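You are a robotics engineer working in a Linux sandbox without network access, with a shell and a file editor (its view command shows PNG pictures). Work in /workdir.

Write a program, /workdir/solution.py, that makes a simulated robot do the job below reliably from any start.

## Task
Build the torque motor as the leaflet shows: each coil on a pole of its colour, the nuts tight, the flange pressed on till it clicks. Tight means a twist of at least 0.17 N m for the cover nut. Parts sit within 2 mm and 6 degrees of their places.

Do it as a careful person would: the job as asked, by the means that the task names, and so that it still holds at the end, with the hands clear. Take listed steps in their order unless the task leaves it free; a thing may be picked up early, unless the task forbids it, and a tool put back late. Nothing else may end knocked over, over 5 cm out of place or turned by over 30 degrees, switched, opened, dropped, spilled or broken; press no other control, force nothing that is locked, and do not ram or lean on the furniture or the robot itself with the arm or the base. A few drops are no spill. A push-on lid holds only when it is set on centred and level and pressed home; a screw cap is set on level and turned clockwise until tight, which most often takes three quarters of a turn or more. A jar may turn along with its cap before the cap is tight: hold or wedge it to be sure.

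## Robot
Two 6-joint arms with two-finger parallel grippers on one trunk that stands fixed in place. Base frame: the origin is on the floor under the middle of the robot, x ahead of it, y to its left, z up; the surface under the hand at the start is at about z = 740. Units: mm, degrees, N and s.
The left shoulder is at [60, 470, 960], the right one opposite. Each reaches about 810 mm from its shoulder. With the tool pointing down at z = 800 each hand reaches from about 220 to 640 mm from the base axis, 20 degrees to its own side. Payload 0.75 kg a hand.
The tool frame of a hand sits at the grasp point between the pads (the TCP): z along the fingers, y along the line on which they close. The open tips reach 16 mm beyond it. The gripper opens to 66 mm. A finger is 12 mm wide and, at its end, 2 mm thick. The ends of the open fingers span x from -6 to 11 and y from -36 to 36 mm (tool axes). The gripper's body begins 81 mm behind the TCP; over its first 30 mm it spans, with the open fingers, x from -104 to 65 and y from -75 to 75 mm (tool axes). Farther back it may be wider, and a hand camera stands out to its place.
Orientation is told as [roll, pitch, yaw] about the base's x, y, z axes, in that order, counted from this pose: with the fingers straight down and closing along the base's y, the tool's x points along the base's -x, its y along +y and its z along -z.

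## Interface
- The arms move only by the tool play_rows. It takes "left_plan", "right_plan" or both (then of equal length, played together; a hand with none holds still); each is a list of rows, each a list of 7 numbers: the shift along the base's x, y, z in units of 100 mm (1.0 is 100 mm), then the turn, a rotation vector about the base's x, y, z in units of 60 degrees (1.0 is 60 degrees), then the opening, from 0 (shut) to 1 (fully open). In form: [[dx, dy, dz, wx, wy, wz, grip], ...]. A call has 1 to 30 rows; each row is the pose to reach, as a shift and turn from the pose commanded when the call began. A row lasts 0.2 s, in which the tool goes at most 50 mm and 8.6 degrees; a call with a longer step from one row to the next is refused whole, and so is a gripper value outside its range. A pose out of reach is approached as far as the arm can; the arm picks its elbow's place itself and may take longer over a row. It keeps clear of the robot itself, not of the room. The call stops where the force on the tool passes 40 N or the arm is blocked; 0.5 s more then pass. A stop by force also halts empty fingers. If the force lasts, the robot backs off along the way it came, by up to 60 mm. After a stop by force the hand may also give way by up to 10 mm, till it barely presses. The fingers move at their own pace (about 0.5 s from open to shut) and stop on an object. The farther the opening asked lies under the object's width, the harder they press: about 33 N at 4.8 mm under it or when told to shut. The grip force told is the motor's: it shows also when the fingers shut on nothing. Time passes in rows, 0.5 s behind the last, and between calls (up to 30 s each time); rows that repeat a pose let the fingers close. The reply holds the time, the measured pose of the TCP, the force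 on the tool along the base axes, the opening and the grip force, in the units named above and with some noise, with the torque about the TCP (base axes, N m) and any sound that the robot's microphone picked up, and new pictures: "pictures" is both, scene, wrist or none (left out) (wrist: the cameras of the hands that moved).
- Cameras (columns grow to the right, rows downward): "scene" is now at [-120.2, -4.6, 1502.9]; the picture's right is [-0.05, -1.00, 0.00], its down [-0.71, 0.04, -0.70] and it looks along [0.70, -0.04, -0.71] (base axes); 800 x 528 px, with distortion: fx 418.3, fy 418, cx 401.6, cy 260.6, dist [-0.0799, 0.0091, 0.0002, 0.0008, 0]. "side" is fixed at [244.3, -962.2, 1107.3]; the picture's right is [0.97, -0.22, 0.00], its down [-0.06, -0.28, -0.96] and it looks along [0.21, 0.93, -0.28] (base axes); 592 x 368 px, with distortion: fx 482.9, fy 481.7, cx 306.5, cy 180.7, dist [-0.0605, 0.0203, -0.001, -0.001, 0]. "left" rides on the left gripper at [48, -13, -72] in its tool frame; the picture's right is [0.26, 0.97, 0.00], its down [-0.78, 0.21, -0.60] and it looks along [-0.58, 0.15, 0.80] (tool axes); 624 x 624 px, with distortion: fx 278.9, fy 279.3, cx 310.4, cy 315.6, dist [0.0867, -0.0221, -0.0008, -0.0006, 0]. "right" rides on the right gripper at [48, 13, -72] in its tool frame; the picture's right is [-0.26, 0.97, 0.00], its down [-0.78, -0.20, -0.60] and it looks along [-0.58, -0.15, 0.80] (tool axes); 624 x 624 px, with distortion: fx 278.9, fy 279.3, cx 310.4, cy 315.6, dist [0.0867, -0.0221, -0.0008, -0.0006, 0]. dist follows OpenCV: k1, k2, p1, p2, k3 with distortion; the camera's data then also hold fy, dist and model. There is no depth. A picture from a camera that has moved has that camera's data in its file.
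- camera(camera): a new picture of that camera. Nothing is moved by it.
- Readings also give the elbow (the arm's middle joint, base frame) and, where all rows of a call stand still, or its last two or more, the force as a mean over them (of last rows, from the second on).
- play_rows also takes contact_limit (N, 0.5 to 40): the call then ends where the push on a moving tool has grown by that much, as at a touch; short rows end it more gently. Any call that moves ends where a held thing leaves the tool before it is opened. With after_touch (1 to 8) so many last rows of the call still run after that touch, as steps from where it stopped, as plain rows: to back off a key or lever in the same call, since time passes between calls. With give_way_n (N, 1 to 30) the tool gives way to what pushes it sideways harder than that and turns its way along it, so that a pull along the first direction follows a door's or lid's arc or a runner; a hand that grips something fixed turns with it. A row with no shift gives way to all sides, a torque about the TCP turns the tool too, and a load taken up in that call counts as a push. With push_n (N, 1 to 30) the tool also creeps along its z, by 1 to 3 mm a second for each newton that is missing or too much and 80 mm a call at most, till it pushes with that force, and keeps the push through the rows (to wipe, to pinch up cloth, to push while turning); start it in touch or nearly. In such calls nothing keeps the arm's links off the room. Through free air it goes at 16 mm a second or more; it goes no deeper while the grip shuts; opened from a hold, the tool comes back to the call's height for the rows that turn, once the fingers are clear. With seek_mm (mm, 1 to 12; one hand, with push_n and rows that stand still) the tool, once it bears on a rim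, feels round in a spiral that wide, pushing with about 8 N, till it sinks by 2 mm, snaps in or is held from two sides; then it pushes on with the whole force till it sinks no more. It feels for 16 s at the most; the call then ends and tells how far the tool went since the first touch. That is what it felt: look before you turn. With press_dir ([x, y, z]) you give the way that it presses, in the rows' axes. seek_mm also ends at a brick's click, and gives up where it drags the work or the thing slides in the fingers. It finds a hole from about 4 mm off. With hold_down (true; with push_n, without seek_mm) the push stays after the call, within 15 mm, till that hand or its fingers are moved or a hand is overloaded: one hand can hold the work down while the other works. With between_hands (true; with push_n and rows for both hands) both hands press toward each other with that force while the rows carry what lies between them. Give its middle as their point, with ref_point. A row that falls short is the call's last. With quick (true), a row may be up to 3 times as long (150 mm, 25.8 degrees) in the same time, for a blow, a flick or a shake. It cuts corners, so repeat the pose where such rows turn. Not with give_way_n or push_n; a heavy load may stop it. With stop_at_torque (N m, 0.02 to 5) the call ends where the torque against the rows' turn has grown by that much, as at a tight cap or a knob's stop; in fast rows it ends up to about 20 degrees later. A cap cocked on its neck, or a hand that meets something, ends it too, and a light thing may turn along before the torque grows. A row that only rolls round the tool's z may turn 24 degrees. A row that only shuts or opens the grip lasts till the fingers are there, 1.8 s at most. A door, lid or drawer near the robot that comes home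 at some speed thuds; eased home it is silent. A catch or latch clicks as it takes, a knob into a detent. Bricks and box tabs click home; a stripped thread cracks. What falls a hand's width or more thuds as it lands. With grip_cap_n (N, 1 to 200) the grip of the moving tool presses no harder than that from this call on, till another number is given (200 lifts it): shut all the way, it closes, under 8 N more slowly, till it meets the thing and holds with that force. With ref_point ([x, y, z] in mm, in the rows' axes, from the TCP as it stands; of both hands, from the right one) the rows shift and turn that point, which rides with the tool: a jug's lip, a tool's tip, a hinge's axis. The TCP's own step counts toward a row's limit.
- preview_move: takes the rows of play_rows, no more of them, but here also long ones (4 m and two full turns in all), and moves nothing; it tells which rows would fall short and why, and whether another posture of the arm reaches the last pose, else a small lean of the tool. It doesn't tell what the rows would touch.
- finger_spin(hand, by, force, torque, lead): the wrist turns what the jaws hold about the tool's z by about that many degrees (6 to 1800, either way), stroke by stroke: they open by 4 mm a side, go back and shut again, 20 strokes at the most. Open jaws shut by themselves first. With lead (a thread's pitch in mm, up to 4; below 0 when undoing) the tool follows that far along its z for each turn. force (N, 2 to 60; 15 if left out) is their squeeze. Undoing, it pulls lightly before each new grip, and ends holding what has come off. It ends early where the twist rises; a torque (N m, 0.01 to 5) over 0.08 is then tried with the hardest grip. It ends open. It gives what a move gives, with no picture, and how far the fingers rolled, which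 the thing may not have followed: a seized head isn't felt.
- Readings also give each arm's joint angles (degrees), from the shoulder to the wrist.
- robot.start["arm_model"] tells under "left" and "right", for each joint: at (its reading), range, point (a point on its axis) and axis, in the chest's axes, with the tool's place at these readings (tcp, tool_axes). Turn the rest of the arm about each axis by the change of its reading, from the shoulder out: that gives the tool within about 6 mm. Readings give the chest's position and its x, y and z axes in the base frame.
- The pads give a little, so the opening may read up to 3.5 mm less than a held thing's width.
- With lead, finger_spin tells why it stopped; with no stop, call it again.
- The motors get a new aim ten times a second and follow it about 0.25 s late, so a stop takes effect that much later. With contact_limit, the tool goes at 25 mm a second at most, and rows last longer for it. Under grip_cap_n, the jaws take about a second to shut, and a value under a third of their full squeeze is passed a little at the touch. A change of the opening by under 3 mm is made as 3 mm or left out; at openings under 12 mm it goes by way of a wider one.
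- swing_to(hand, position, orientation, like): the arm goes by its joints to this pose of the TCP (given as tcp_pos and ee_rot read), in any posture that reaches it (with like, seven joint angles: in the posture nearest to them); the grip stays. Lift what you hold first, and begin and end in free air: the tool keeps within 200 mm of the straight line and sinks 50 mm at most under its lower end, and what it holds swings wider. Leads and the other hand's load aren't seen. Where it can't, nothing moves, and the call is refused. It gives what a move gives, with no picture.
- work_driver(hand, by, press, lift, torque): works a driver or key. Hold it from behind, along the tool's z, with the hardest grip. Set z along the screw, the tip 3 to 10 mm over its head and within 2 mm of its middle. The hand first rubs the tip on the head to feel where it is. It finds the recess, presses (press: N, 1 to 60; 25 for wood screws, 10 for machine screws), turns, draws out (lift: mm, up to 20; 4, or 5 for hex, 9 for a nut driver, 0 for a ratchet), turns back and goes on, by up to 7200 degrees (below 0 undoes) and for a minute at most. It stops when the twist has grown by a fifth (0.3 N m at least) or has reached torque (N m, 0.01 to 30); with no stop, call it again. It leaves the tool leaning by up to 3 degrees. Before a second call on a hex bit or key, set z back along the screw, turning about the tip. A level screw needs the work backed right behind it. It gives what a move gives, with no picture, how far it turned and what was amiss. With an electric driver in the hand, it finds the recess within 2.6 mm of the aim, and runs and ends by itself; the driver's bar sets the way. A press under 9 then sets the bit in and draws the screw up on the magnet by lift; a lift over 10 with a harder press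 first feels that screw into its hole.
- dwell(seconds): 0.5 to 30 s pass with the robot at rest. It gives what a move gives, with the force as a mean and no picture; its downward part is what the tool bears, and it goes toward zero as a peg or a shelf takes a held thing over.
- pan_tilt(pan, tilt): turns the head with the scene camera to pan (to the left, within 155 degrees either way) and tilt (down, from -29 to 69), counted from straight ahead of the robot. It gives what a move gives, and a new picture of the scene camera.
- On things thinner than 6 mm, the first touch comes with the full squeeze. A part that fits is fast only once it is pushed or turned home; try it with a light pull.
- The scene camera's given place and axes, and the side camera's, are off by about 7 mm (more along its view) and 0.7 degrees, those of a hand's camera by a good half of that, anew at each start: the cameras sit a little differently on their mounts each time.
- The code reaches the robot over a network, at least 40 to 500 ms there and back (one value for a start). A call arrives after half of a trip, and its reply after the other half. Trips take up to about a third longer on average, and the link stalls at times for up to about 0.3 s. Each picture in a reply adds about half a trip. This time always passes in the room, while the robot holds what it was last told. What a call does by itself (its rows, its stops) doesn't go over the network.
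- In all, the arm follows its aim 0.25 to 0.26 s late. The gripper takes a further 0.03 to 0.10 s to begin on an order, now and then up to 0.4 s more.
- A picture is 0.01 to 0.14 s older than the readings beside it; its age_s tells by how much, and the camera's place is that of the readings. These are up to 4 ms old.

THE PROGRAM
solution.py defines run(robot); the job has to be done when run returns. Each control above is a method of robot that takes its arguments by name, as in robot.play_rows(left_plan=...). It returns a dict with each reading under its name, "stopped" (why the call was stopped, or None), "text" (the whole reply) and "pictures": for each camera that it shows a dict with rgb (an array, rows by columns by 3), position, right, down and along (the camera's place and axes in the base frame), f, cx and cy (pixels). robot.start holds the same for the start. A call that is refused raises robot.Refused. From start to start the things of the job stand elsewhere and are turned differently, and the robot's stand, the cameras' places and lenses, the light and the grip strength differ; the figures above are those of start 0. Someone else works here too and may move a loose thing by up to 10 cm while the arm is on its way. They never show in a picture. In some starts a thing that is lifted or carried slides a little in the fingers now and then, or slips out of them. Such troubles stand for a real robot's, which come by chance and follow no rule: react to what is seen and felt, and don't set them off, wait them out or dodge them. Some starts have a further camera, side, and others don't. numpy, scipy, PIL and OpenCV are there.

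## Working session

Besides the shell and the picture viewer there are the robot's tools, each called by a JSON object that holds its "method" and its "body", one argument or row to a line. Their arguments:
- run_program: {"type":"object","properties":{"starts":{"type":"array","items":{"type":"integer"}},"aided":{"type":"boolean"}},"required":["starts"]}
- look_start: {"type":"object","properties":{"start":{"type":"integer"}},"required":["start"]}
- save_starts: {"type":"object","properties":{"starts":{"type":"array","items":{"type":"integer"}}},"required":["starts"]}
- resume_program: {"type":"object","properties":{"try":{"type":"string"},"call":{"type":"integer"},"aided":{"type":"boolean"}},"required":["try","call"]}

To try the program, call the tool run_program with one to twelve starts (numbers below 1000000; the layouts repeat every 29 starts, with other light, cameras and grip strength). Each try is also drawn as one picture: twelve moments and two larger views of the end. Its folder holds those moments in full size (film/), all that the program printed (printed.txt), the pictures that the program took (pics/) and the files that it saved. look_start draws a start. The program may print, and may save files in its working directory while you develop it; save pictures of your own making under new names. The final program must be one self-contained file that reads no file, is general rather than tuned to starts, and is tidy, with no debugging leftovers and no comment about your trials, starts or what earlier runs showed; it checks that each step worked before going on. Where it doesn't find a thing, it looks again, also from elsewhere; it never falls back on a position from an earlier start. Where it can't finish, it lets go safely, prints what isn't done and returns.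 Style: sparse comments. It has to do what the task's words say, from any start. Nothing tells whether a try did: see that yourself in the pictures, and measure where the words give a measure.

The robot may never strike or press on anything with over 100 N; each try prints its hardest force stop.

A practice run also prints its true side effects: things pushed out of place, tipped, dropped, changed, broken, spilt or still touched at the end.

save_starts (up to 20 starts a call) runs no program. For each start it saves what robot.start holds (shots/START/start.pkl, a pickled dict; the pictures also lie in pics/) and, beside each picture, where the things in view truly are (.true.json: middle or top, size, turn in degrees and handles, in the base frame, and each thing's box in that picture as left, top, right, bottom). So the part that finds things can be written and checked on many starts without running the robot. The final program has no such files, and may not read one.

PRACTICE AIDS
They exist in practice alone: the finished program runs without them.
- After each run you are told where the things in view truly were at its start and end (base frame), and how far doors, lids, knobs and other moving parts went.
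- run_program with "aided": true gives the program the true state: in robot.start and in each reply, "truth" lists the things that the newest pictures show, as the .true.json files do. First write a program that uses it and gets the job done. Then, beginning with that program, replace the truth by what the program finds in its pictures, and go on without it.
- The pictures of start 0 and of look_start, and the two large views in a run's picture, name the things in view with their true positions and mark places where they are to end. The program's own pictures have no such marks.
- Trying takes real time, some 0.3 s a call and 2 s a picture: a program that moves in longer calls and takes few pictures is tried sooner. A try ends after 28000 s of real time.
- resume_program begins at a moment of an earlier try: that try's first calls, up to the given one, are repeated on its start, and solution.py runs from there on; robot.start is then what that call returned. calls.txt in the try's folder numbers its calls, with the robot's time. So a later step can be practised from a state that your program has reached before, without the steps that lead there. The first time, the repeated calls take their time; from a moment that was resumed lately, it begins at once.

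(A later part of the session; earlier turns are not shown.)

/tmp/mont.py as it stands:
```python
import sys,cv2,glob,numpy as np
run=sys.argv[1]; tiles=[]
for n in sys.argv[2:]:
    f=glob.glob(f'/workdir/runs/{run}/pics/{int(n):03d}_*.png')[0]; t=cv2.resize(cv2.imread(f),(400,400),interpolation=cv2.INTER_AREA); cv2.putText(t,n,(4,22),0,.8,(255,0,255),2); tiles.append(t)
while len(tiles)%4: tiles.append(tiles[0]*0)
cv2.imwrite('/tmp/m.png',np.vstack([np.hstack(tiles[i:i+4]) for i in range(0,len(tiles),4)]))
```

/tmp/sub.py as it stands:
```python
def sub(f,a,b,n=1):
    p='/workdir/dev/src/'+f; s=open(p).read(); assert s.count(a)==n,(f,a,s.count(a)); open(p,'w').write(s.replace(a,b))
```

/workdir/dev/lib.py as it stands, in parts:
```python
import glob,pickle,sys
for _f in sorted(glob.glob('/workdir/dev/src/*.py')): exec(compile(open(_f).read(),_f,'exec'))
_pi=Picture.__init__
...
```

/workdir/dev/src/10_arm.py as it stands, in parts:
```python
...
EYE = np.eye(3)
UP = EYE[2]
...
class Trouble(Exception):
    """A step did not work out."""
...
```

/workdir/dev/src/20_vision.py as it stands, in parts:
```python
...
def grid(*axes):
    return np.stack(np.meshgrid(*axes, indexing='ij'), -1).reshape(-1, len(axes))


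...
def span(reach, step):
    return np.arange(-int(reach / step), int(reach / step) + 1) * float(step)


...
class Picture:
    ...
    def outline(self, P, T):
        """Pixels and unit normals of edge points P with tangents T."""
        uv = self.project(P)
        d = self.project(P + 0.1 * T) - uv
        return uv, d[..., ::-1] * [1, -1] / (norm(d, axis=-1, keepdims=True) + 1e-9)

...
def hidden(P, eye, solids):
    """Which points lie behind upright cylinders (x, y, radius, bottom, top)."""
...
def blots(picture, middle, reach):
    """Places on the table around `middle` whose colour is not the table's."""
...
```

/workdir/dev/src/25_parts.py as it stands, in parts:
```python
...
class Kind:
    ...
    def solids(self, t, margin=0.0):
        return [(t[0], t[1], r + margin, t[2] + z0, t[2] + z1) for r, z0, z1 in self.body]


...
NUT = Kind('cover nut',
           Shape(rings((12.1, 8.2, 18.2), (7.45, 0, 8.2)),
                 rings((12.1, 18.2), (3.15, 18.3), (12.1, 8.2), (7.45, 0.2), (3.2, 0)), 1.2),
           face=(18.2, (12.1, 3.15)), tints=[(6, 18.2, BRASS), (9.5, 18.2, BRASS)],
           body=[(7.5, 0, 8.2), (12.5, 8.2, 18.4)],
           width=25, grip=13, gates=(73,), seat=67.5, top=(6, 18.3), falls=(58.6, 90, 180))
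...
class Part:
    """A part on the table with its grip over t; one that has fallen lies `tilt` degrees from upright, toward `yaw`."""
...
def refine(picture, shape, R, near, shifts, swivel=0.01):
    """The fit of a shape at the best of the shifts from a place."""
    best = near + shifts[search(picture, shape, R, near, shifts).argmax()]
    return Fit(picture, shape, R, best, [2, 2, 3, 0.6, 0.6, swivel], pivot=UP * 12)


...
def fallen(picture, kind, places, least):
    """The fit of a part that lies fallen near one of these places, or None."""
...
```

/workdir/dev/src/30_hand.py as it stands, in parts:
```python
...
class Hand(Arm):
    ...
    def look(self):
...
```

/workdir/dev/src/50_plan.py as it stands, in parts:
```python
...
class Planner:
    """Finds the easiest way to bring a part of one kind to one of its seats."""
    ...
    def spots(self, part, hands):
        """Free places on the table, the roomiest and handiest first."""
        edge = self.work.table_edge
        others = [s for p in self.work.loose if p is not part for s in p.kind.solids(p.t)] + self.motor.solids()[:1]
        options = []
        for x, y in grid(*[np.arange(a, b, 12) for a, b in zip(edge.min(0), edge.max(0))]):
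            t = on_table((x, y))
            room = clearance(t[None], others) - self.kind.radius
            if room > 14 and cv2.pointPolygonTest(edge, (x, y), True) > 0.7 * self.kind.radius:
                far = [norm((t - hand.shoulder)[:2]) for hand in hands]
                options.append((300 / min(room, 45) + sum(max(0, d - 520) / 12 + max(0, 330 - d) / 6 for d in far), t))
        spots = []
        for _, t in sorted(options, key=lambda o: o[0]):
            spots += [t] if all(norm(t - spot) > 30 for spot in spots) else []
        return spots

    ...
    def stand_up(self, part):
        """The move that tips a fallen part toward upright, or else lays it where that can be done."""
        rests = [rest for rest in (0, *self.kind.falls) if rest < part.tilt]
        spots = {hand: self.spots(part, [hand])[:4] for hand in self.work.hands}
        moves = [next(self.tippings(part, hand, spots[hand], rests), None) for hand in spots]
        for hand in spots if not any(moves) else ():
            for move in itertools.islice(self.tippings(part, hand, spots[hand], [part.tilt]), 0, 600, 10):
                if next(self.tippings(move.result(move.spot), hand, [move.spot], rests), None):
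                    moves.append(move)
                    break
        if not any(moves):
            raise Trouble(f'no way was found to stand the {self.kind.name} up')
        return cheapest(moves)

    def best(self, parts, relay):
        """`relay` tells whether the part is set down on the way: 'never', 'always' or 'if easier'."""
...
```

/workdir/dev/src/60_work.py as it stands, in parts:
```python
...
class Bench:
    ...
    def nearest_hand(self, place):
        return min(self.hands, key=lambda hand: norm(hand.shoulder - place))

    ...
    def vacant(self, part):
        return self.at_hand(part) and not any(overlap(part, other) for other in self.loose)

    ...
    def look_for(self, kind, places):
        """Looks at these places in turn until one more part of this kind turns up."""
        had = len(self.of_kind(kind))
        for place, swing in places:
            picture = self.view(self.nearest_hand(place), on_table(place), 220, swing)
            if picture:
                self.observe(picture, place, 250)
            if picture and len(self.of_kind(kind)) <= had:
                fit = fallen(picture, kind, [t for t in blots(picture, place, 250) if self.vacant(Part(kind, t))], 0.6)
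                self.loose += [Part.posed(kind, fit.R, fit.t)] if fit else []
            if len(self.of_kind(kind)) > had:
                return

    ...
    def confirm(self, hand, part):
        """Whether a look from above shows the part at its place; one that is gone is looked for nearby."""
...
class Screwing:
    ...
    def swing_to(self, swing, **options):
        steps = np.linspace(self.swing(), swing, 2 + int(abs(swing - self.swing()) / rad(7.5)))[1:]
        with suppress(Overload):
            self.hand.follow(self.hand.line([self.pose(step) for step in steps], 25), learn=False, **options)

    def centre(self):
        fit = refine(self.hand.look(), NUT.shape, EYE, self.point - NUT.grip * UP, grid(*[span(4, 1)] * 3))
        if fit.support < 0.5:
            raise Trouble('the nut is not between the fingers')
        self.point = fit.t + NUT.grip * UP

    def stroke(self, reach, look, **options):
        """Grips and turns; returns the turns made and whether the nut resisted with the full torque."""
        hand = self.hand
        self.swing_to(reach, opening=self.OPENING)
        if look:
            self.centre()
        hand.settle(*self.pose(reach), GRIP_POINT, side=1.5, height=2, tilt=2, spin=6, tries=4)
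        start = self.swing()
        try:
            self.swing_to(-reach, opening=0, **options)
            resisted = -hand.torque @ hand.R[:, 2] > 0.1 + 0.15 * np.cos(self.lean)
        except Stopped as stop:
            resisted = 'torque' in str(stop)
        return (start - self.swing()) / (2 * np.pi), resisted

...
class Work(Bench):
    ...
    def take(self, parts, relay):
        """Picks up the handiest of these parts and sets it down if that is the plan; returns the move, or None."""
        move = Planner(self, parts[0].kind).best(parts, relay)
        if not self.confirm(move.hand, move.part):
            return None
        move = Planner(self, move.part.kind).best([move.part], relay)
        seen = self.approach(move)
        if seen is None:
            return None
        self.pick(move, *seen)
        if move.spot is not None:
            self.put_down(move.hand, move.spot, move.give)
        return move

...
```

View /tmp/m.png

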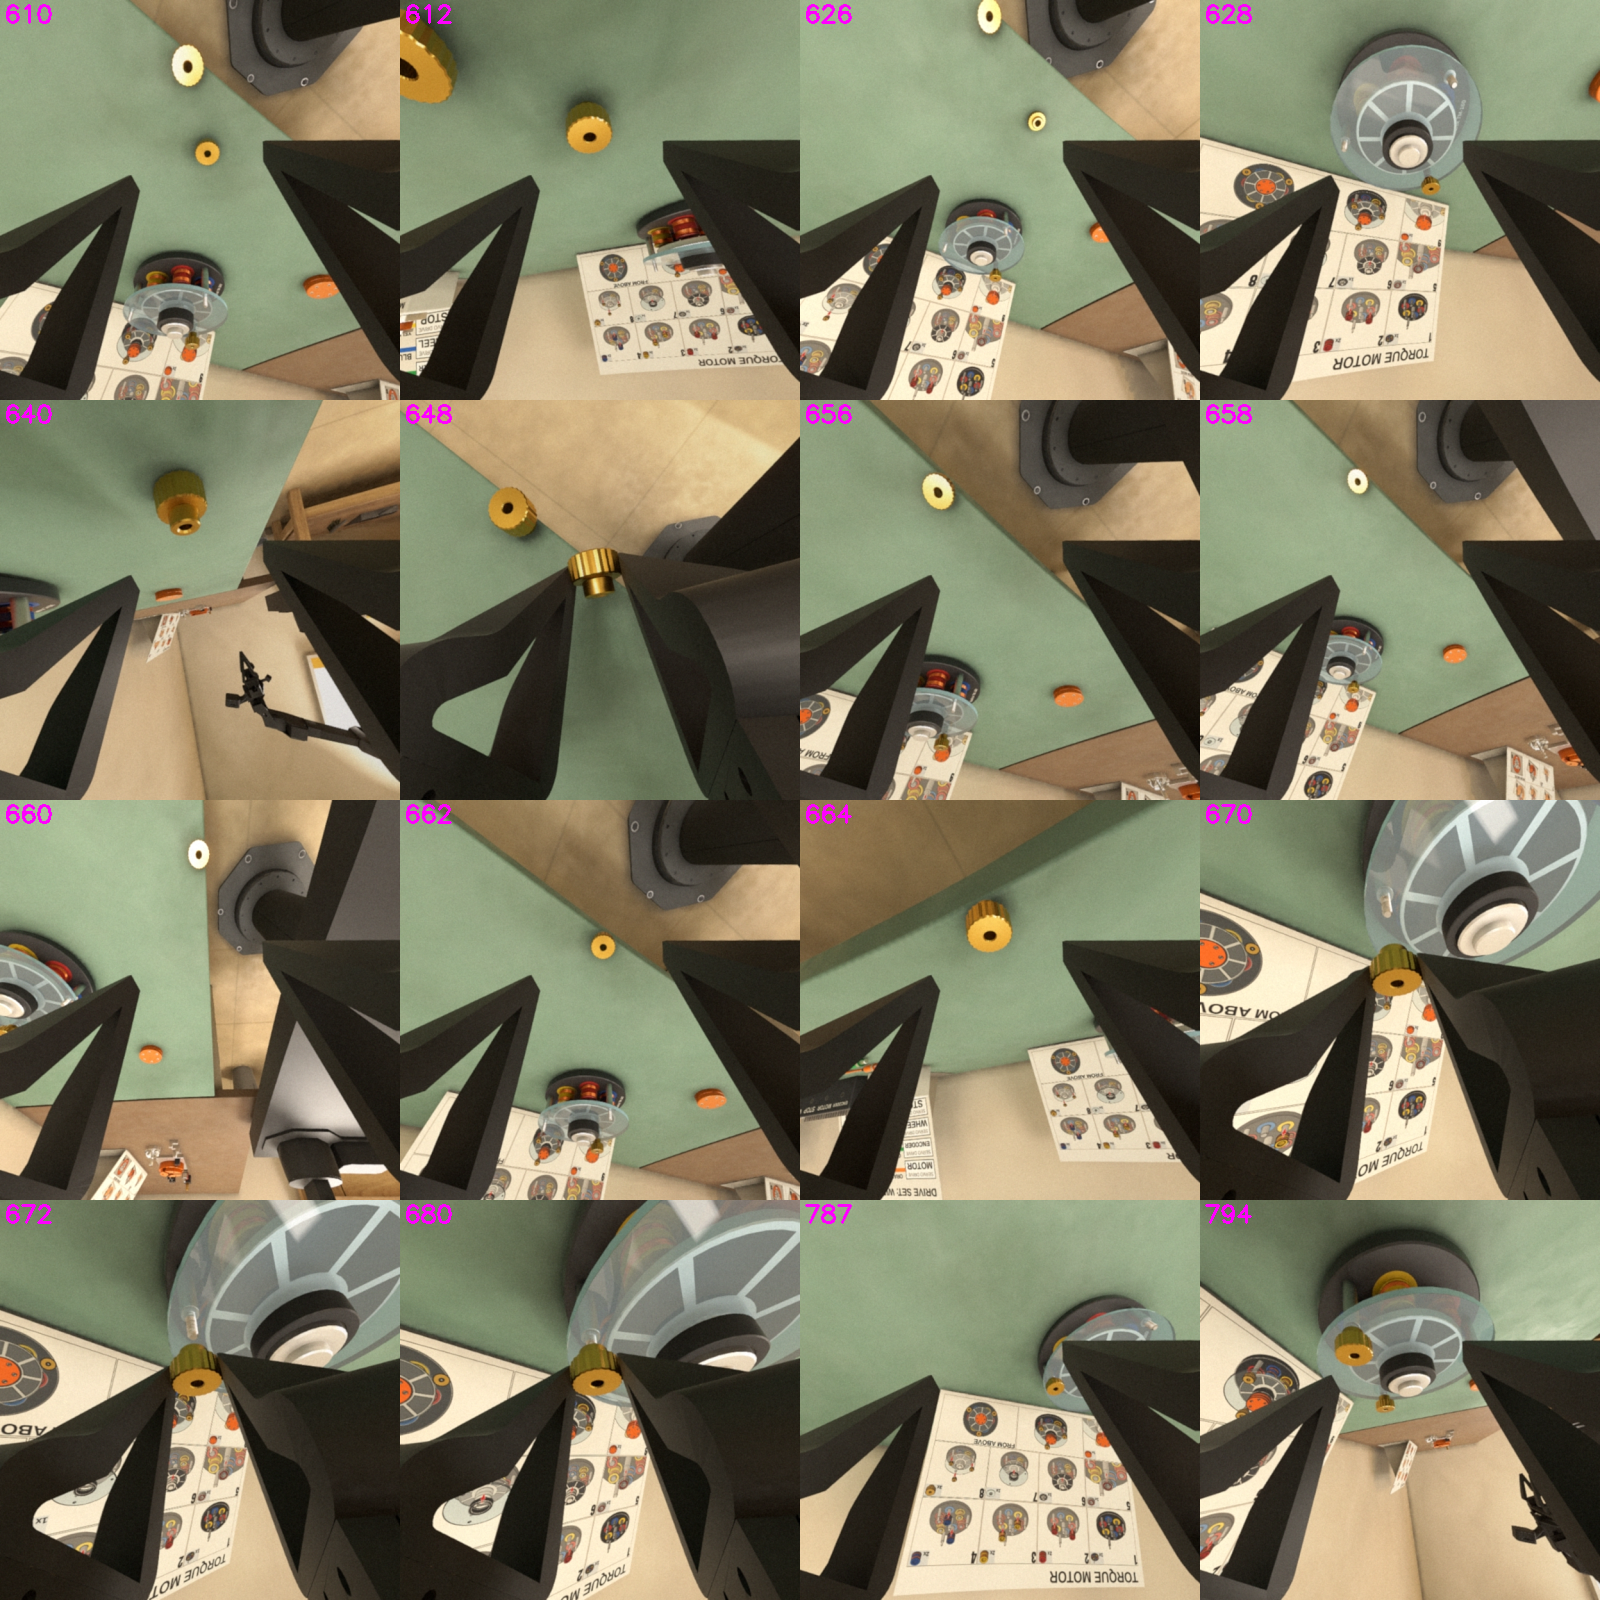

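```bash
cd /workdir && grep -E "fallen|plan|confirm|held|=====" runs/030_start89/out.txt | cut -c1-200 | head -60; cat /tmp/exp.py
```

```text
[193 283s]   confirm cover nut left True [311.71  36.07] [-1.02 -4.04]
[203 307s]   held cover nut t [ 385.4  -205.18  761.99] tilt [-37.76  44.02] yaw -7.1 sup 0.89/89 ([389.0, -198.0, 766.0], -28.0, 59)
[212 316s]   fallen cover nut [ 393.88 -197.67] 43 58.6 merit 0.91 ([389.0, -197.0, 751.0], -29.0, 58)
[212 316s]   plan cover nut right lean 30(-30, 29) take 43 give 30 cost 15.5 [ 393.88 -197.67] SPOT [298.42  18.35 740.  ] cpu 0.4
[214 320s]   fallen cover nut [ 393.04 -198.2 ] 43 58.6 merit 0.69 ([389.0, -197.0, 751.0], -29.0, 58)
[214 320s]   confirm cover nut right True [ 393.88 -197.67] [-0.84 -0.53]
[214 320s]   plan cover nut right lean 30(-30, 29) take 43 give 30 cost 15.5 [ 393.04 -198.2 ] SPOT [298.42  18.35 740.  ] cpu 0.3
[222 336s]   held cover nut t [299.8   19.48 760.69] tilt [ 0.95 -0.99] yaw 29.8 sup 0.90/88 ([297.0, 23.0, 770.0], -28.0, 1)
[232 354s]   confirm cover nut left True [298.6   19.22] [ 1.06 -1.48]
[235 358s]   confirm cover nut left True [358.79 323.61] [-1.4  -2.28]
[250 381s]   held cover nut t [314.84  96.49 771.89] tilt [ 77.95 -43.2 ] yaw 149.5 sup 0.94/77 ([307.0, 92.0, 773.0], -30.0, 89)
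[259 394s]   fallen cover nut [308.37  91.43] -120 90 merit 0.87 ([308.0, 97.0, 752.0], -30.0, 90)
[259 394s]   confirm cover nut left True [309.73  90.99] [-1.37  0.44]
[267 415s]   held cover nut t [311.32  92.44 776.02] tilt [-153.33  -93.82] yaw 60.4 sup 0.77/86 ([308.0, 95.0, 768.0], -42.0, 180)
[280 434s]   confirm cover nut left False [309.37  89.5 ] [0. 0.]
[284 440s]   confirm cover nut left False [309.83  89.25] [0. 0.]
[288 446s]   confirm cover nut left False [309.84  89.1 ] [0. 0.]
[292 452s]   confirm cover nut left False [309.93  89.26] [0. 0.]
[294 455s]   fallen cover nut [310.39  89.64] 180 180 merit 0.63 ([307.0, 93.0, 749.0], -41.0, 180)
[294 455s]   confirm cover nut left True [309.98  89.28] [0.41 0.36]
[294 455s]   plan cover nut right lean 50(50, -40) take 120 give 60 cost 82.4 [310.39  89.64] SPOT [ 394.42 -197.65  740.  ] cpu 0.4
[297 465s]   fallen cover nut [310.75  91.32] 180 180 merit 0.68 ([307.0, 93.0, 749.0], -41.0, 180)
[297 465s]   confirm cover nut right True [310.39  89.64] [0.36 1.68]
[297 465s]   plan cover nut right lean 50(50, -40) take 120 give 60 cost 82.4 [310.75  91.32] SPOT [ 394.42 -197.65  740.  ] cpu 0.4
[306 485s]   held cover nut t [ 398.89 -186.13  770.36] tilt [ 79.56 -45.32] yaw 149.4 sup 0.63/90 ([392.0, -193.0, 768.0], -30.0, 90)
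[313 491s]   plan cover nut right lean 10(10, -21) take 60 give 40 cost 39.9 [ 394.16 -197.91] SPOT [ 418.42 -161.65  740.  ] cpu 0.4
[315 496s]   fallen cover nut [ 387.18 -196.57] -120 90 merit 0.86 ([388.0, -190.0, 752.0], 150.0, 90)
[315 496s]   confirm cover nut right True [ 394.16 -197.91] [-6.98  1.34]
[315 496s]   plan cover nut right lean 10(10, -21) take 60 give 40 cost 39.9 [ 387.18 -196.57] SPOT [ 418.42 -161.65  740.  ] cpu 0.4
[323 511s]   held cover nut t [ 427.38 -155.43  764.06] tilt [ 37.1  -43.93] yaw -140.8 sup 0.88/85 ([419.0, -158.0, 768.0], 61.0, 59)
[333 527s]   confirm cover nut left True [299.65  17.74] [0.04 0.68]
[346 553s]   held cover nut t [ 360.44 -195.17  763.16] tilt [-37.33  44.25] yaw 39.2 sup 0.90/91 ([364.0, -188.0, 767.0], -32.0, 59)
[357 565s]   fallen cover nut [ 369.29 -187.9 ] 36 58.6 merit 0.68 ([365.0, -187.0, 751.0], -32.0, 58)
[357 565s]   confirm cover nut right True [ 367.94 -189.47] [1.35 1.57]
[357 565s]   plan cover nut right lean 30(-30, 29) take 36 give 80 cost 15.6 [ 369.29 -187.9 ] SPOT [442.42 -65.65 740.  ] cpu 0.4
[359 568s]   fallen cover nut [ 369.43 -188.13] 40 58.6 merit 0.65 ([365.0, -187.0, 751.0], -32.0, 58)
[359 568s]   confirm cover nut right True [ 369.29 -187.9 ] [ 0.14 -0.23]
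[359 568s]   plan cover nut right lean 30(-30, 29) take 40 give 80 cost 15.5 [ 369.43 -188.13] SPOT [442.42 -65.65 740.  ] cpu 0.4
[368 585s]   held cover nut t [444.15 -65.11 761.22] tilt [ 1.31 -0.48] yaw 79.8 sup 0.88/89 ([442.0, -63.0, 770.0], 23.0, 0)
[377 596s]   confirm cover nut right True [442.48 -65.29] [1.64 1.31]
[380 598s]   confirm cover nut right True [444.12 -63.98] [ 0.32 -0.04]
[389 618s]   held cover nut t [ 357.94 -193.41  768.84] tilt [-44.85  77.42] yaw -59.0 sup 0.76/95 ([363.0, -187.0, 768.0], -60.0, 91)
[398 629s]   fallen cover nut [ 369.85 -188.15] 30 90 merit 0.81 ([365.0, -187.0, 753.0], -60.0, 90)
[398 629s]   confirm cover nut right True [ 369.96 -186.17] [-0.11 -1.98]
[403 635s]   fallen cover nut [ 369.69 -188.16] 30 90 merit 0.75 ([365.0, -187.0, 753.0], -60.0, 90)
[403 635s]   confirm cover nut right True [ 369.85 -188.15] [-0.16 -0.01]
[412 650s]   held cover nut t [ 446.81 -108.09  767.73] tilt [-38.53  46.  ] yaw 41.7 sup 0.73/79 ([451.0, -100.0, 772.0], -45.0, 58)
[421 661s]   fallen cover nut [ 455.74 -101.24] 39 58.6 merit 0.83 ([451.0, -101.0, 751.0], -45.0, 58)
[421 661s]   plan cover nut right lean 9(-9, 50) take 39 give 80 cost 29.6 [ 455.74 -101.24] SPOT [ 454.42 -101.65  740.  ] cpu 0.3
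[423 664s]   fallen cover nut [ 454.93 -101.6 ] 40 58.6 merit 0.76 ([451.0, -101.0, 751.0], -45.0, 58)
[423 664s]   confirm cover nut right True [ 455.74 -101.24] [-0.81 -0.36]
[423 664s]   plan cover nut right lean 9(-9, 50) take 40 give 80 cost 29.4 [ 454.93 -101.6 ] SPOT [ 454.42 -101.65  740.  ] cpu 0.3
[432 682s]   held cover nut t [456.16 -99.51 761.72] tilt [ 2.03 -0.57] yaw 80.1 sup 0.76/95 ([455.0, -96.0, 771.0], 2.0, 1)
[441 694s]   confirm cover nut right True [ 454.92 -100.9 ] [2.04 2.49]
def right_it(w,kind):
    for _ in range(7):
        p=w.loose[-1]
        if p.kind is not kind: trace('LOST IT'); return
        if not p.tilt:
            if w.confirm(w.nearest_hand(p.t),p) and not p.tilt: trace('UPRIGHT',peek(w.busy)); return
            continue
        m=w.take([p],'never')
        trace('took',m and m.spot,[(p.t[:2],p.tilt) for p in w.of_kind(kind)],peek(w.busy))
def knock(w,part,tilt):
    w.confirm(w.nearest_hand(part.t),part); pl=Planner(w,part.kind)
    m=min(filter(None,[next(pl.tippings(part,h,pl.spots(part,[h])[:4],[tilt]),None) for h in w.hands]),key=lambda m:m.cost)
    w.pick(m,*w.approach(m)); w.put_down(m.hand,m.spot,m.give); trace('KNOCKED',tilt,peek(m.hand)); return w.loose[-1]
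def experiment(robot):
    w=restore(robot,'027_start89',190)
    for h in w.hands: h.update(); h.aim=None
    for k,tilts in enumerate(((58.6,),(90,180),(58.6,),(90,180),(58.6,))):
        p=sorted(w.of_kind(NUT),key=lambda p:p.t[0])[k%2]
        try:
            for t in tilts: p=knock(w,p,t)
            w.forget(p); w.look_for(NUT,[(p.t+[20,30,0],0.0),(p.t,0.8)]); right_it(w,NUT)
        except (Trouble,ValueError) as e: trace('FAILED',repr(e)); w.free_hand()
```

```bash
cd /workdir && ls runs/032_start107/pics/*.png | xargs -n1 basename | tr '\n' ' ' | cut -c600-; python /tmp/mont.py 032_start102 773 775 777 779 781 783 787 792
```

```text
ng 189_left.png 200_left.png 202_left.png 205_left.png 211_left.png 213_left.png 232_left.png 234_left.png 236_left.png 243_left.png 245_left.png 258_left.png 262_right.png 264_right.png 271_right.png 273_right.png 296_right.png 298_right.png 300_right.png 307_right.png 309_right.png 330_right.png 333_left.png 335_left.png 344_left.png 346_left.png 376_left.png 380_left.png 382_left.png 387_left.png 394_left.png 402_left.png 410_left.png 418_left.png 426_left.png 433_left.png 441_left.png 450_left.png 458_left.png 462_right.png 464_right.png 472_right.png 474_right.png 480_right.png 484_right.png 486_right.png 490_right.png 498_left.png 500_left.png 502_left.png 504_left.png 507_right.png 511_right.png 519_left.png 521_left.png 523_left.png 525_left.png 528_right.png 532_right.png 542_right.png 551_right.png 559_right.png 566_right.png 576_right.png 582_right.png 586_left.png 588_left.png 595_left.png 597_left.png 606_left.png 610_left.png 612_left.png 617_left.png 629_left.png 637_left.png 644_left.png 652_left.png 659_left.png 666_left.png 675_left.png 680_left.png 683_left.png 685_left.png 696_left.png 698_left.png 705_left.png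 709_left.png 710_left.png 719_left.png 
```

View /tmp/m.png

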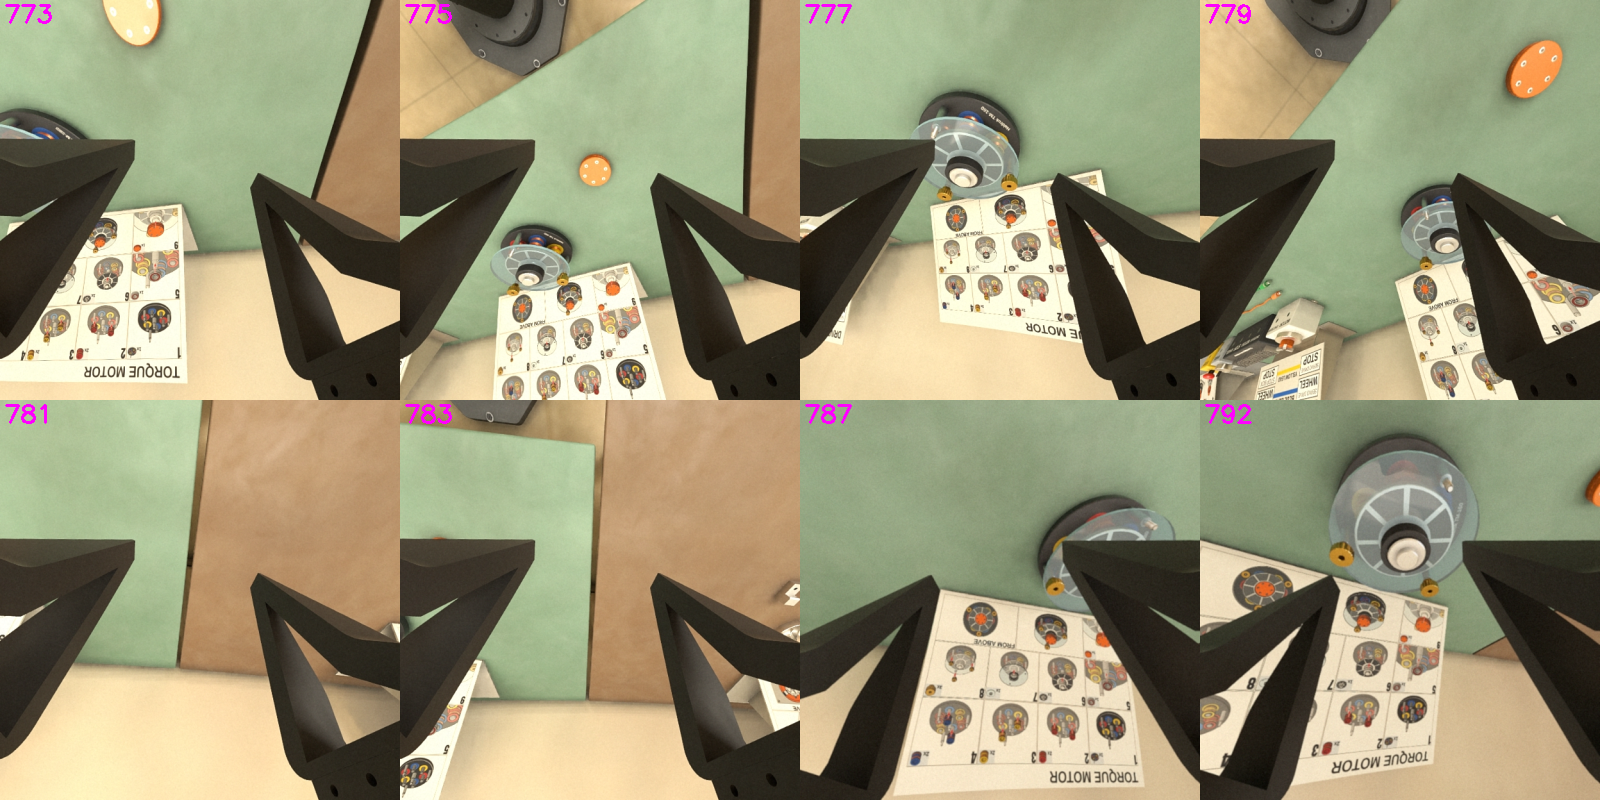

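```bash
cd /workdir && python - <<'EOF'
import cv2,numpy as np,glob
t=[]
for n in (486,490,507,511,528,532,542,551):
    im=cv2.imread(glob.glob(f'runs/032_start107/pics/{n}_*.png')[0])[130:400,170:440]; im=cv2.resize(im,(400,400),interpolation=cv2.INTER_CUBIC); cv2.putText(im,str(n),(4,22),0,.8,(255,0,255),2); t.append(im)
cv2.imwrite('/tmp/m.png',np.vstack([np.hstack(t[:4]),np.hstack(t[4:])]))
EOF
grep -h "between the fingers" runs/02[4-9]*/out.txt | wc -l
```

```text
2
```

View /tmp/m.png

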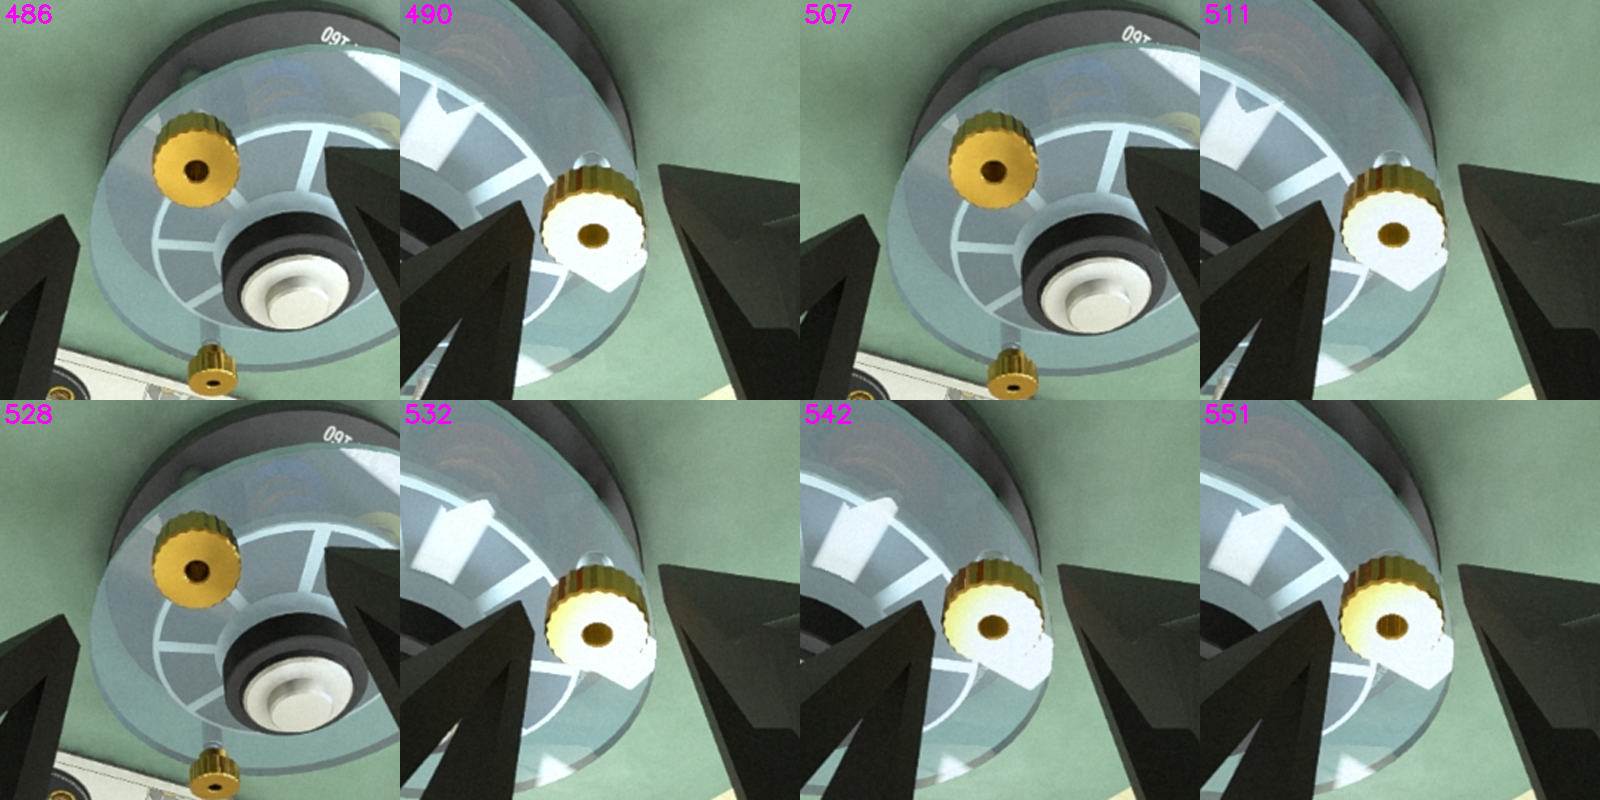

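```bash
cd /workdir && cat > solution.py <<'EOF'
def run(robot):
    def tell(tag, r):
        print(tag, r['time_s'], r.get('right_tcp_pos'), r.get('right_opening'), [(t['centre'], t['yaw'], t['tilt']) for t in r.get('truth') or [] if t['name'] == 'cover nut' and t['centre'][0] < 500])
    tell('start', robot.start)
    tell('held', robot.camera(camera='right'))
    for k in range(6):
        tell('open', robot.play_rows(right_plan=[[0, 0, 0, 0, 0, 0, 35 / 66]], pictures='wrist'))
EOF
```

```text
(no output)
```

{"method": "resume_program", "body": {
  "try": "032_start102",
  "call": 592,
  "aided": true
}}

```text
start 102: the program crashed; ended at 1137 s after 1 calls; force stops 0; side effects: motor nut is still touched; picture: runs/033_start102/film.png
truly, at the start (base frame, mm): motor stator middle [585.0, -50.0, 776.0], turned -159.0 degrees; red coil middle [311.0, 43.0, 752.0], turned 44.0 degrees; yellow coil middle [373.0, 151.0, 752.0], turned -52.0 degrees; blue coil middle [579.0, 100.0, 752.0], turned 32.0 degrees; red coil middle [439.0, -11.0, 752.0], turned 87.0 degrees; yellow coil middle [368.0, -75.0, 752.0], turned 51.0 degrees; blue coil middle [676.0, 212.0, 752.0], turned 27.0 degrees; ball bearing middle [371.0, 236.0, 745.0], turned -157.0 degrees; magnet rotor middle [410.0, -265.0, 761.0], turned -99.0 degrees; motor cover middle [598.0, -284.0, 750.0], turned -175.0 degrees; output flange middle [447.0, 168.0, 747.0], turned -34.0 degrees; cover nut middle [634.0, 119.0, 749.0], turned 11.0 degrees; cover nut middle [350.0, -149.0, 749.0], turned 139.0 degrees; cover nut middle [303.0, -200.0, 749.0], turned 36.0 degrees
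truly, at the end (base frame, mm): motor stator middle [584.0, -48.0, 776.0], turned -157.0 degrees; red coil middle [627.0, -30.0, 768.0], turned -24.0 degrees; yellow coil middle [590.0, -2.0, 768.0], turned 0.0 degrees; blue coil middle [548.0, -21.0, 768.0], turned 44.0 degrees; red coil middle [542.0, -66.0, 768.0], turned 110.0 degrees; yellow coil middle [579.0, -94.0, 768.0], turned -4.0 degrees; blue coil middle [621.0, -75.0, 768.0], turned -10.0 degrees; ball bearing middle [584.0, -48.0, 789.0], turned 151.0 degrees; magnet rotor middle [585.0, -48.0, 805.0], turned -157.0 degrees; motor cover middle [585.0, -48.0, 806.0], turned -157.0 degrees; output flange middle [447.0, 168.0, 747.0], turned -34.0 degrees; cover nut middle [626.0, 8.0, 810.0], turned 9.0 degrees; cover nut middle [304.0, -127.0, 752.0], turned 141.0 degrees; cover nut middle [303.0, -200.0, 749.0], turned 36.0 degrees
start 1136.2 [311.7, -119.5, 757.7] 23.8 [([304.0, -127.0, 752.0], 141.0, 90), ([303.0, -200.0, 749.0], 36.0, 0)]
Traceback (most recent call last):
  File "solution.py", line 5, in run
    tell('held', robot.camera(camera='right'))
    ~~~~^^^^^^^^^^^^^^^^^^^^^^^^^^^^^^^^^^^^^^
  File "solution.py", line 3, in tell
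    print(tag, r['time_s'], r.get('right_tcp_pos'), r.get('right_opening'), [(t['centre'], t['yaw'], t['tilt']) for t in r.get('truth') or [] if t['name'] == 'cover nut' and t['centre'][0] < 500])
               ~^^^^^^^^^^
KeyError: 'time_s'
```

```bash
cd /workdir && cat > solution.py <<'EOF'
def run(robot):
    def tell(tag, r):
        print(tag, r.get('time_s'), r.get('right_tcp_pos'), r.get('right_opening'), [(t['centre'], t['yaw'], t['tilt']) for t in r.get('truth') or [] if t['name'] == 'cover nut' and t['centre'][0] < 500 and t['tilt']])
    tell('start', robot.start)
    for k in range(4):
        tell('open', robot.play_rows(right_plan=[[0, 0, 0, 0, 0, 0, 35 / 66]], pictures='wrist'))
    tell('lift', robot.play_rows(right_plan=[[0, 0, .1 * k, 0, 0, 0, 35 / 66] for k in range(1, 5)], pictures='wrist'))
    for k in range(3):
        tell('wait', robot.play_rows(right_plan=[[0, 0, 0, 0, 0, 0, 35 / 66]], pictures='wrist'))
EOF
```

```text
(no output)
```

{"method": "resume_program", "body": {
  "try": "032_start102",
  "call": 592,
  "aided": true
}}

```text
start 102: the program ran to its end; ended at 1146 s after 8 calls; force stops 0; side effects: none; picture: runs/034_start102/film.png
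truly, at the start (base frame, mm): motor stator middle [585.0, -50.0, 776.0], turned -159.0 degrees; red coil middle [311.0, 43.0, 752.0], turned 44.0 degrees; yellow coil middle [373.0, 151.0, 752.0], turned -52.0 degrees; blue coil middle [579.0, 100.0, 752.0], turned 32.0 degrees; red coil middle [439.0, -11.0, 752.0], turned 87.0 degrees; yellow coil middle [368.0, -75.0, 752.0], turned 51.0 degrees; blue coil middle [676.0, 212.0, 752.0], turned 27.0 degrees; ball bearing middle [371.0, 236.0, 745.0], turned -157.0 degrees; magnet rotor middle [410.0, -265.0, 761.0], turned -99.0 degrees; motor cover middle [598.0, -284.0, 750.0], turned -175.0 degrees; output flange middle [447.0, 168.0, 747.0], turned -34.0 degrees; cover nut middle [634.0, 119.0, 749.0], turned 11.0 degrees; cover nut middle [350.0, -149.0, 749.0], turned 139.0 degrees; cover nut middle [303.0, -200.0, 749.0], turned 36.0 degrees
truly, at the end (base frame, mm): motor stator middle [584.0, -48.0, 776.0], turned -157.0 degrees; yellow coil middle [590.0, -2.0, 768.0], turned 0.0 degrees; blue coil middle [548.0, -21.0, 768.0], turned 44.0 degrees; red coil middle [542.0, -66.0, 768.0], turned 110.0 degrees; magnet rotor middle [585.0, -48.0, 805.0], turned -157.0 degrees; motor cover middle [585.0, -48.0, 806.0], turned -157.0 degrees; output flange middle [447.0, 168.0, 747.0], turned -34.0 degrees; cover nut middle [626.0, 8.0, 810.0], turned 9.0 degrees; cover nut middle [141.0, -79.0, 58.0], turned -21.0 degrees; cover nut middle [303.0, -200.0, 749.0], turned 36.0 degrees
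start 1136.2 [311.7, -119.5, 757.7] 23.8 [([304.0, -127.0, 752.0], 141.0, 90)]
open 1137.2 [310.6, -120.7, 754.7] 34.8 [([301.0, -124.0, 752.0], 141.0, 90)]
open 1138.3 [310.4, -120.7, 754.5] 34.8 [([301.0, -124.0, 752.0], 141.0, 90)]
open 1139.4 [310.3, -120.8, 754.3] 34.8 [([301.0, -124.0, 752.0], 141.0, 90)]
open 1140.5 [310.4, -121.1, 753.9] 34.8 [([301.0, -123.0, 752.0], 141.0, 90)]
lift 1142.2 [307.2, -124.9, 775.5] 34.8 [([298.0, -123.0, 753.0], 142.0, 93)]
wait 1143.4 [307.1, -125.1, 776.0] 34.8 [([142.0, -77.0, 58.0], -61.0, 81)]
wait 1144.5 [307.1, -125.3, 776.4] 34.8 [([141.0, -79.0, 58.0], -21.0, 90)]
wait 1145.6 [307.1, -125.2, 776.7] 34.8 [([141.0, -79.0, 58.0], -21.0, 90)]
```

```bash
cd /workdir && ls runs/034_start102/pics/*.png; python - <<'EOF'
import cv2,numpy as np,glob
fs=[f for f in sorted(glob.glob('runs/034_start102/pics/*right.png'))]
t=[]
for f in fs[-8:]:
    im=cv2.resize(cv2.imread(f)[60:460,100:500],(400,400)); cv2.putText(im,f[-13:-10],(4,22),0,.8,(255,0,255),2); t.append(im)
cv2.imwrite('/tmp/m.png',np.vstack([np.hstack(t[:4]),np.hstack(t[4:])]))
EOF
```

```text
runs/034_start102/pics/654_right.png
runs/034_start102/pics/655_right.png
runs/034_start102/pics/656_right.png
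runs/034_start102/pics/657_right.png
runs/034_start102/pics/658_right.png
runs/034_start102/pics/659_right.png
runs/034_start102/pics/660_right.png
runs/034_start102/pics/661_right.png
```

View /tmp/m.png

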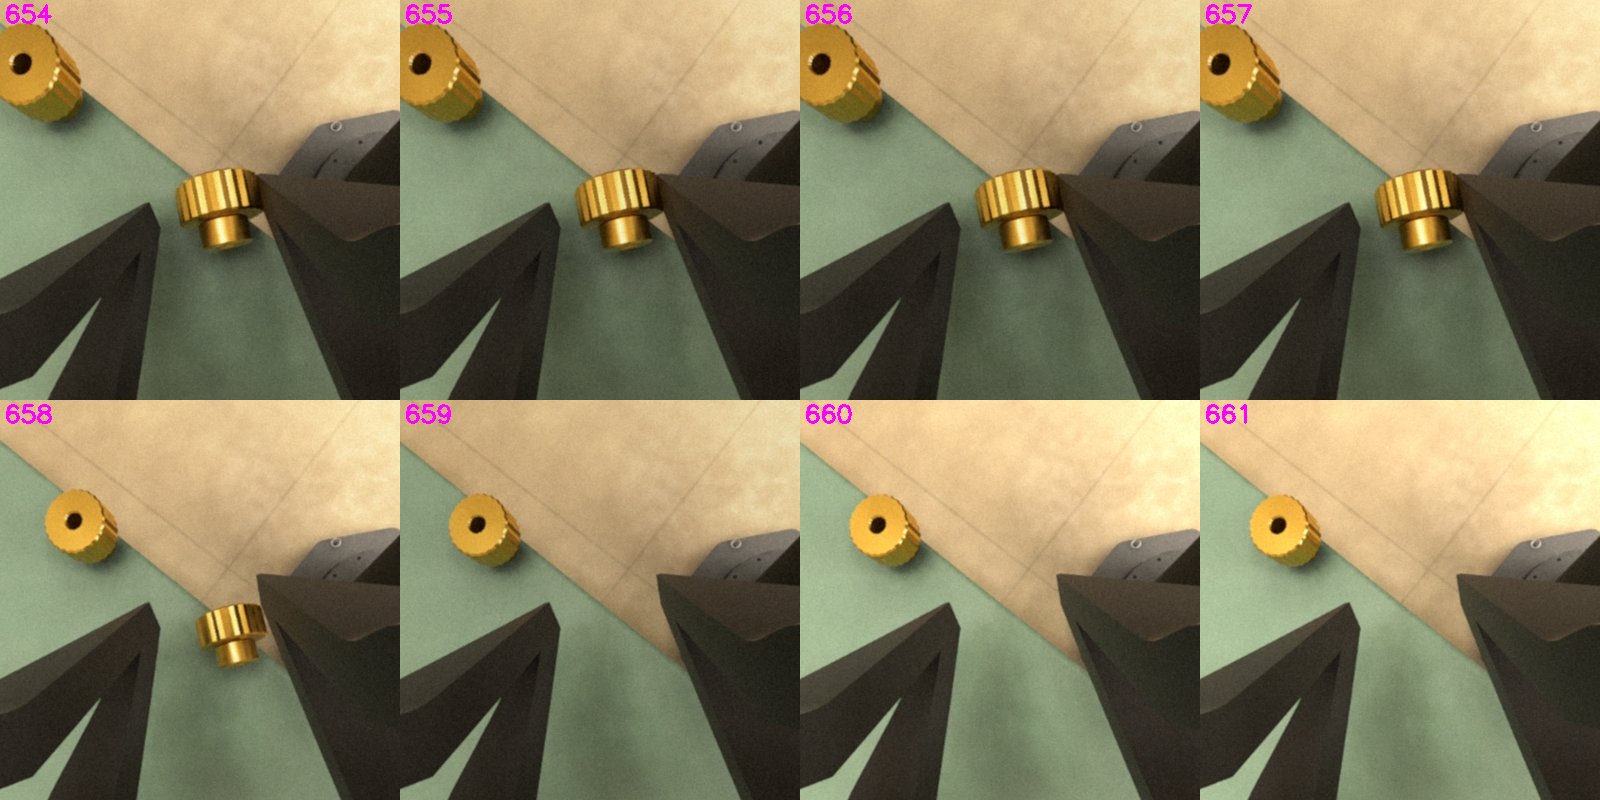

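```bash
cd /workdir && cp -r dev/src dev/src_v7 && python - <<'EOF'
exec(open('/tmp/sub.py').read())
f='50_plan.py'
sub(f,"""        \"\"\"Free places on the table, the roomiest and handiest first.\"\"\"
        edge = self.work.table_edge
""","""        \"\"\"Free places on the table, the roomiest and handiest first; what may roll keeps well off the edge.\"\"\"
        edge, margin = self.work.table_edge, 50 if part.tilt else max(22, 0.7 * self.kind.radius)
""")
sub(f,"True) > 0.7 * self.kind.radius:","True) > margin:")
sub(f,"self.spots(part, [hand])[:4] for hand","self.spots(part, [hand])[:6] for hand")
f='60_work.py'
sub(f,"""                fit = fallen(picture, kind, [t for t in blots(picture, place, 250) if self.vacant(Part(kind, t))], 0.6)
""","""                spots = [t for t in blots(picture, place, 250) if self.vacant(Part(kind, t))
                         and not hidden(t[None] + 12 * UP, picture.t, self.motor.solids())[0]]
                fit = fallen(picture, kind, spots, 0.6)
""")
sub(f,"""        move = Planner(self, parts[0].kind).best(parts, relay)
        if not self.confirm""","""        try:
            move = Planner(self, parts[0].kind).best(parts, relay)
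        except Trouble:
            if all(self.confirm(self.nearest_hand(part.t), part) for part in parts):
                raise
            return None
        if not self.confirm""")
sub(f,"""    def centre(self):
        fit = refine(self.hand.look(), NUT.shape, EYE, self.point - NUT.grip * UP, grid(*[span(4, 1)] * 3))
        if fit.support < 0.5:
            raise Trouble('the nut is not between the fingers')
        self.point = fit.t + NUT.grip * UP
""","""    def centre(self, reach):
        \"\"\"Measures the nut from the start of a stroke, or from farther round where a glare hides its outline.\"\"\"
        for swing in (reach, 0.0, -reach):
            if swing != reach:
                self.swing_to(swing)
            fit = refine(self.hand.look(), NUT.shape, EYE, self.point - NUT.grip * UP, grid(*[span(4, 1)] * 3))
            if fit.support > 0.5:
                self.point = fit.t + NUT.grip * UP
                if swing != reach:
                    self.swing_to(reach)
                return
        raise Trouble('the nut is not between the fingers')
""")
sub(f,"            self.centre()\n","            self.centre(reach)\n")
EOF
sed 's#/workdir/dev/src/#/workdir/dev/src_v7/#' dev/lib.py > /tmp/lib6.py
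(python /tmp/tp6.py $(seq 0 28) > /tmp/old.txt &  python dev/test_plan.py $(seq 0 28) > /tmp/new.txt; wait); diff <(sed 's/ [0-9]*s$//' /tmp/old.txt) <(sed 's/ [0-9]*s$//' /tmp/new.txt); ls dev
```

```text
5c5
< 4(4): coR16 coL28 coL22 coL16> coR8 coR0 coL34 beL34 roR8 coR8 nuR22 (r28/128) nuL16 (r16/168) nuL0> nuR0 (r0/240) flL34> flR8
---
> 4(4): coR16 coL28 coL22 coL16> coR8 coR0 coL34 beL34 roR8 coR8 nuR22 (r28/128) nuL16 (r16/168) nuL0> nuR0 (r0/240) flL34[34]> flR8
11c11
< 10(10): coL0> coR0 coL8> coR8 coL0> coR0 coR28 coR16 coL28> coR0 beL0> beR0 roR0 coR0 nuR16 (r16/144) nuR28 (r0/240) nuL28 (r0/240) flL16> flR0
---
> 10(10): coL0> coR0 coL8> coR8 coL0> coR0 coR28 coR16 coL22> coR0 beL0> beR0 roR0 coR0 nuR16 (r16/144) nuR28 (r0/240) nuL28 (r0/240) flL16> flR0
17c17
< 16(16): coL16 coR28 coL16 coL8> coR0 coL22 coL28 beL40> beR0 roR0 coR0 nuR22 (r28/128) nuL8 (r0/240) nuL22> nuR0 (r0/240) flL28
---
> 16(16): coL16 coR28 coL16 coL8> coR0 coL22 coL28 beL40> beR0 roR0 coR0 nuR22 (r28/128) nuL8 (r0/240) nuL28> nuR0 (r0/240) flL28
23c23
< 22(22): coL0> coR28 coL0[71]> coR45[58] coR28 coL0[85]> coR45[72] coR34 coL28[43]> coR34 beL0[37]> beR28 roR34[58] coR34 nuL40[40] (l45/48) nuR40[39] (r45/48) nuR16 (r22/136) flL0[40]> flR34
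---
> 22(22): coL0> coR28 coL0[71]> coR45[58] coR28 coL0[85]> coR45[72] coR34 coL28[43]> coR34 beL0[37]> beR34 roR34[58] coR34 nuL40[40] (l45/48) nuR40[39] (r45/48) nuR16 (r22/136) flL0[40]> flR34
27c27
< 26(26): coR8 coR34 coR34 coR40[34]> coR0 coR0 coL0> coR16 beL0> beR0 roR0 coR16 nuR16 (r16/144) nuR28 (r0/240) nuR28 (r0/240) flL22> flR0
---
> 26(26): coR8 coR34 coR34 coR40[34]> coR0 coR0 coL0> coR16 beL16> beR0 roR0 coR16 nuR16 (r16/144) nuR28 (r0/240) nuR28 (r0/240) flL22> flR0
an1.py
an2.py
an3.py
an4.py
an5.py
an6.py
build.sh
calls.py
crop.py
debug.py
exp_seq.py
explib.py
explib2.py
final_031.py
final_032.py
geo2.py
geo_finger.py
geo_finger2.py
geo_finger3.py
geo_parts.py
geo_stator.py
ins_stats.py
kin.py
lag.py
layouts.pkl
lib.py
lib0.py
nut_stats.py
src
src_v1
src_v2
src_v3
src_v4
src_v5
src_v6
src_v7
test_plan.py
vis0.py
```

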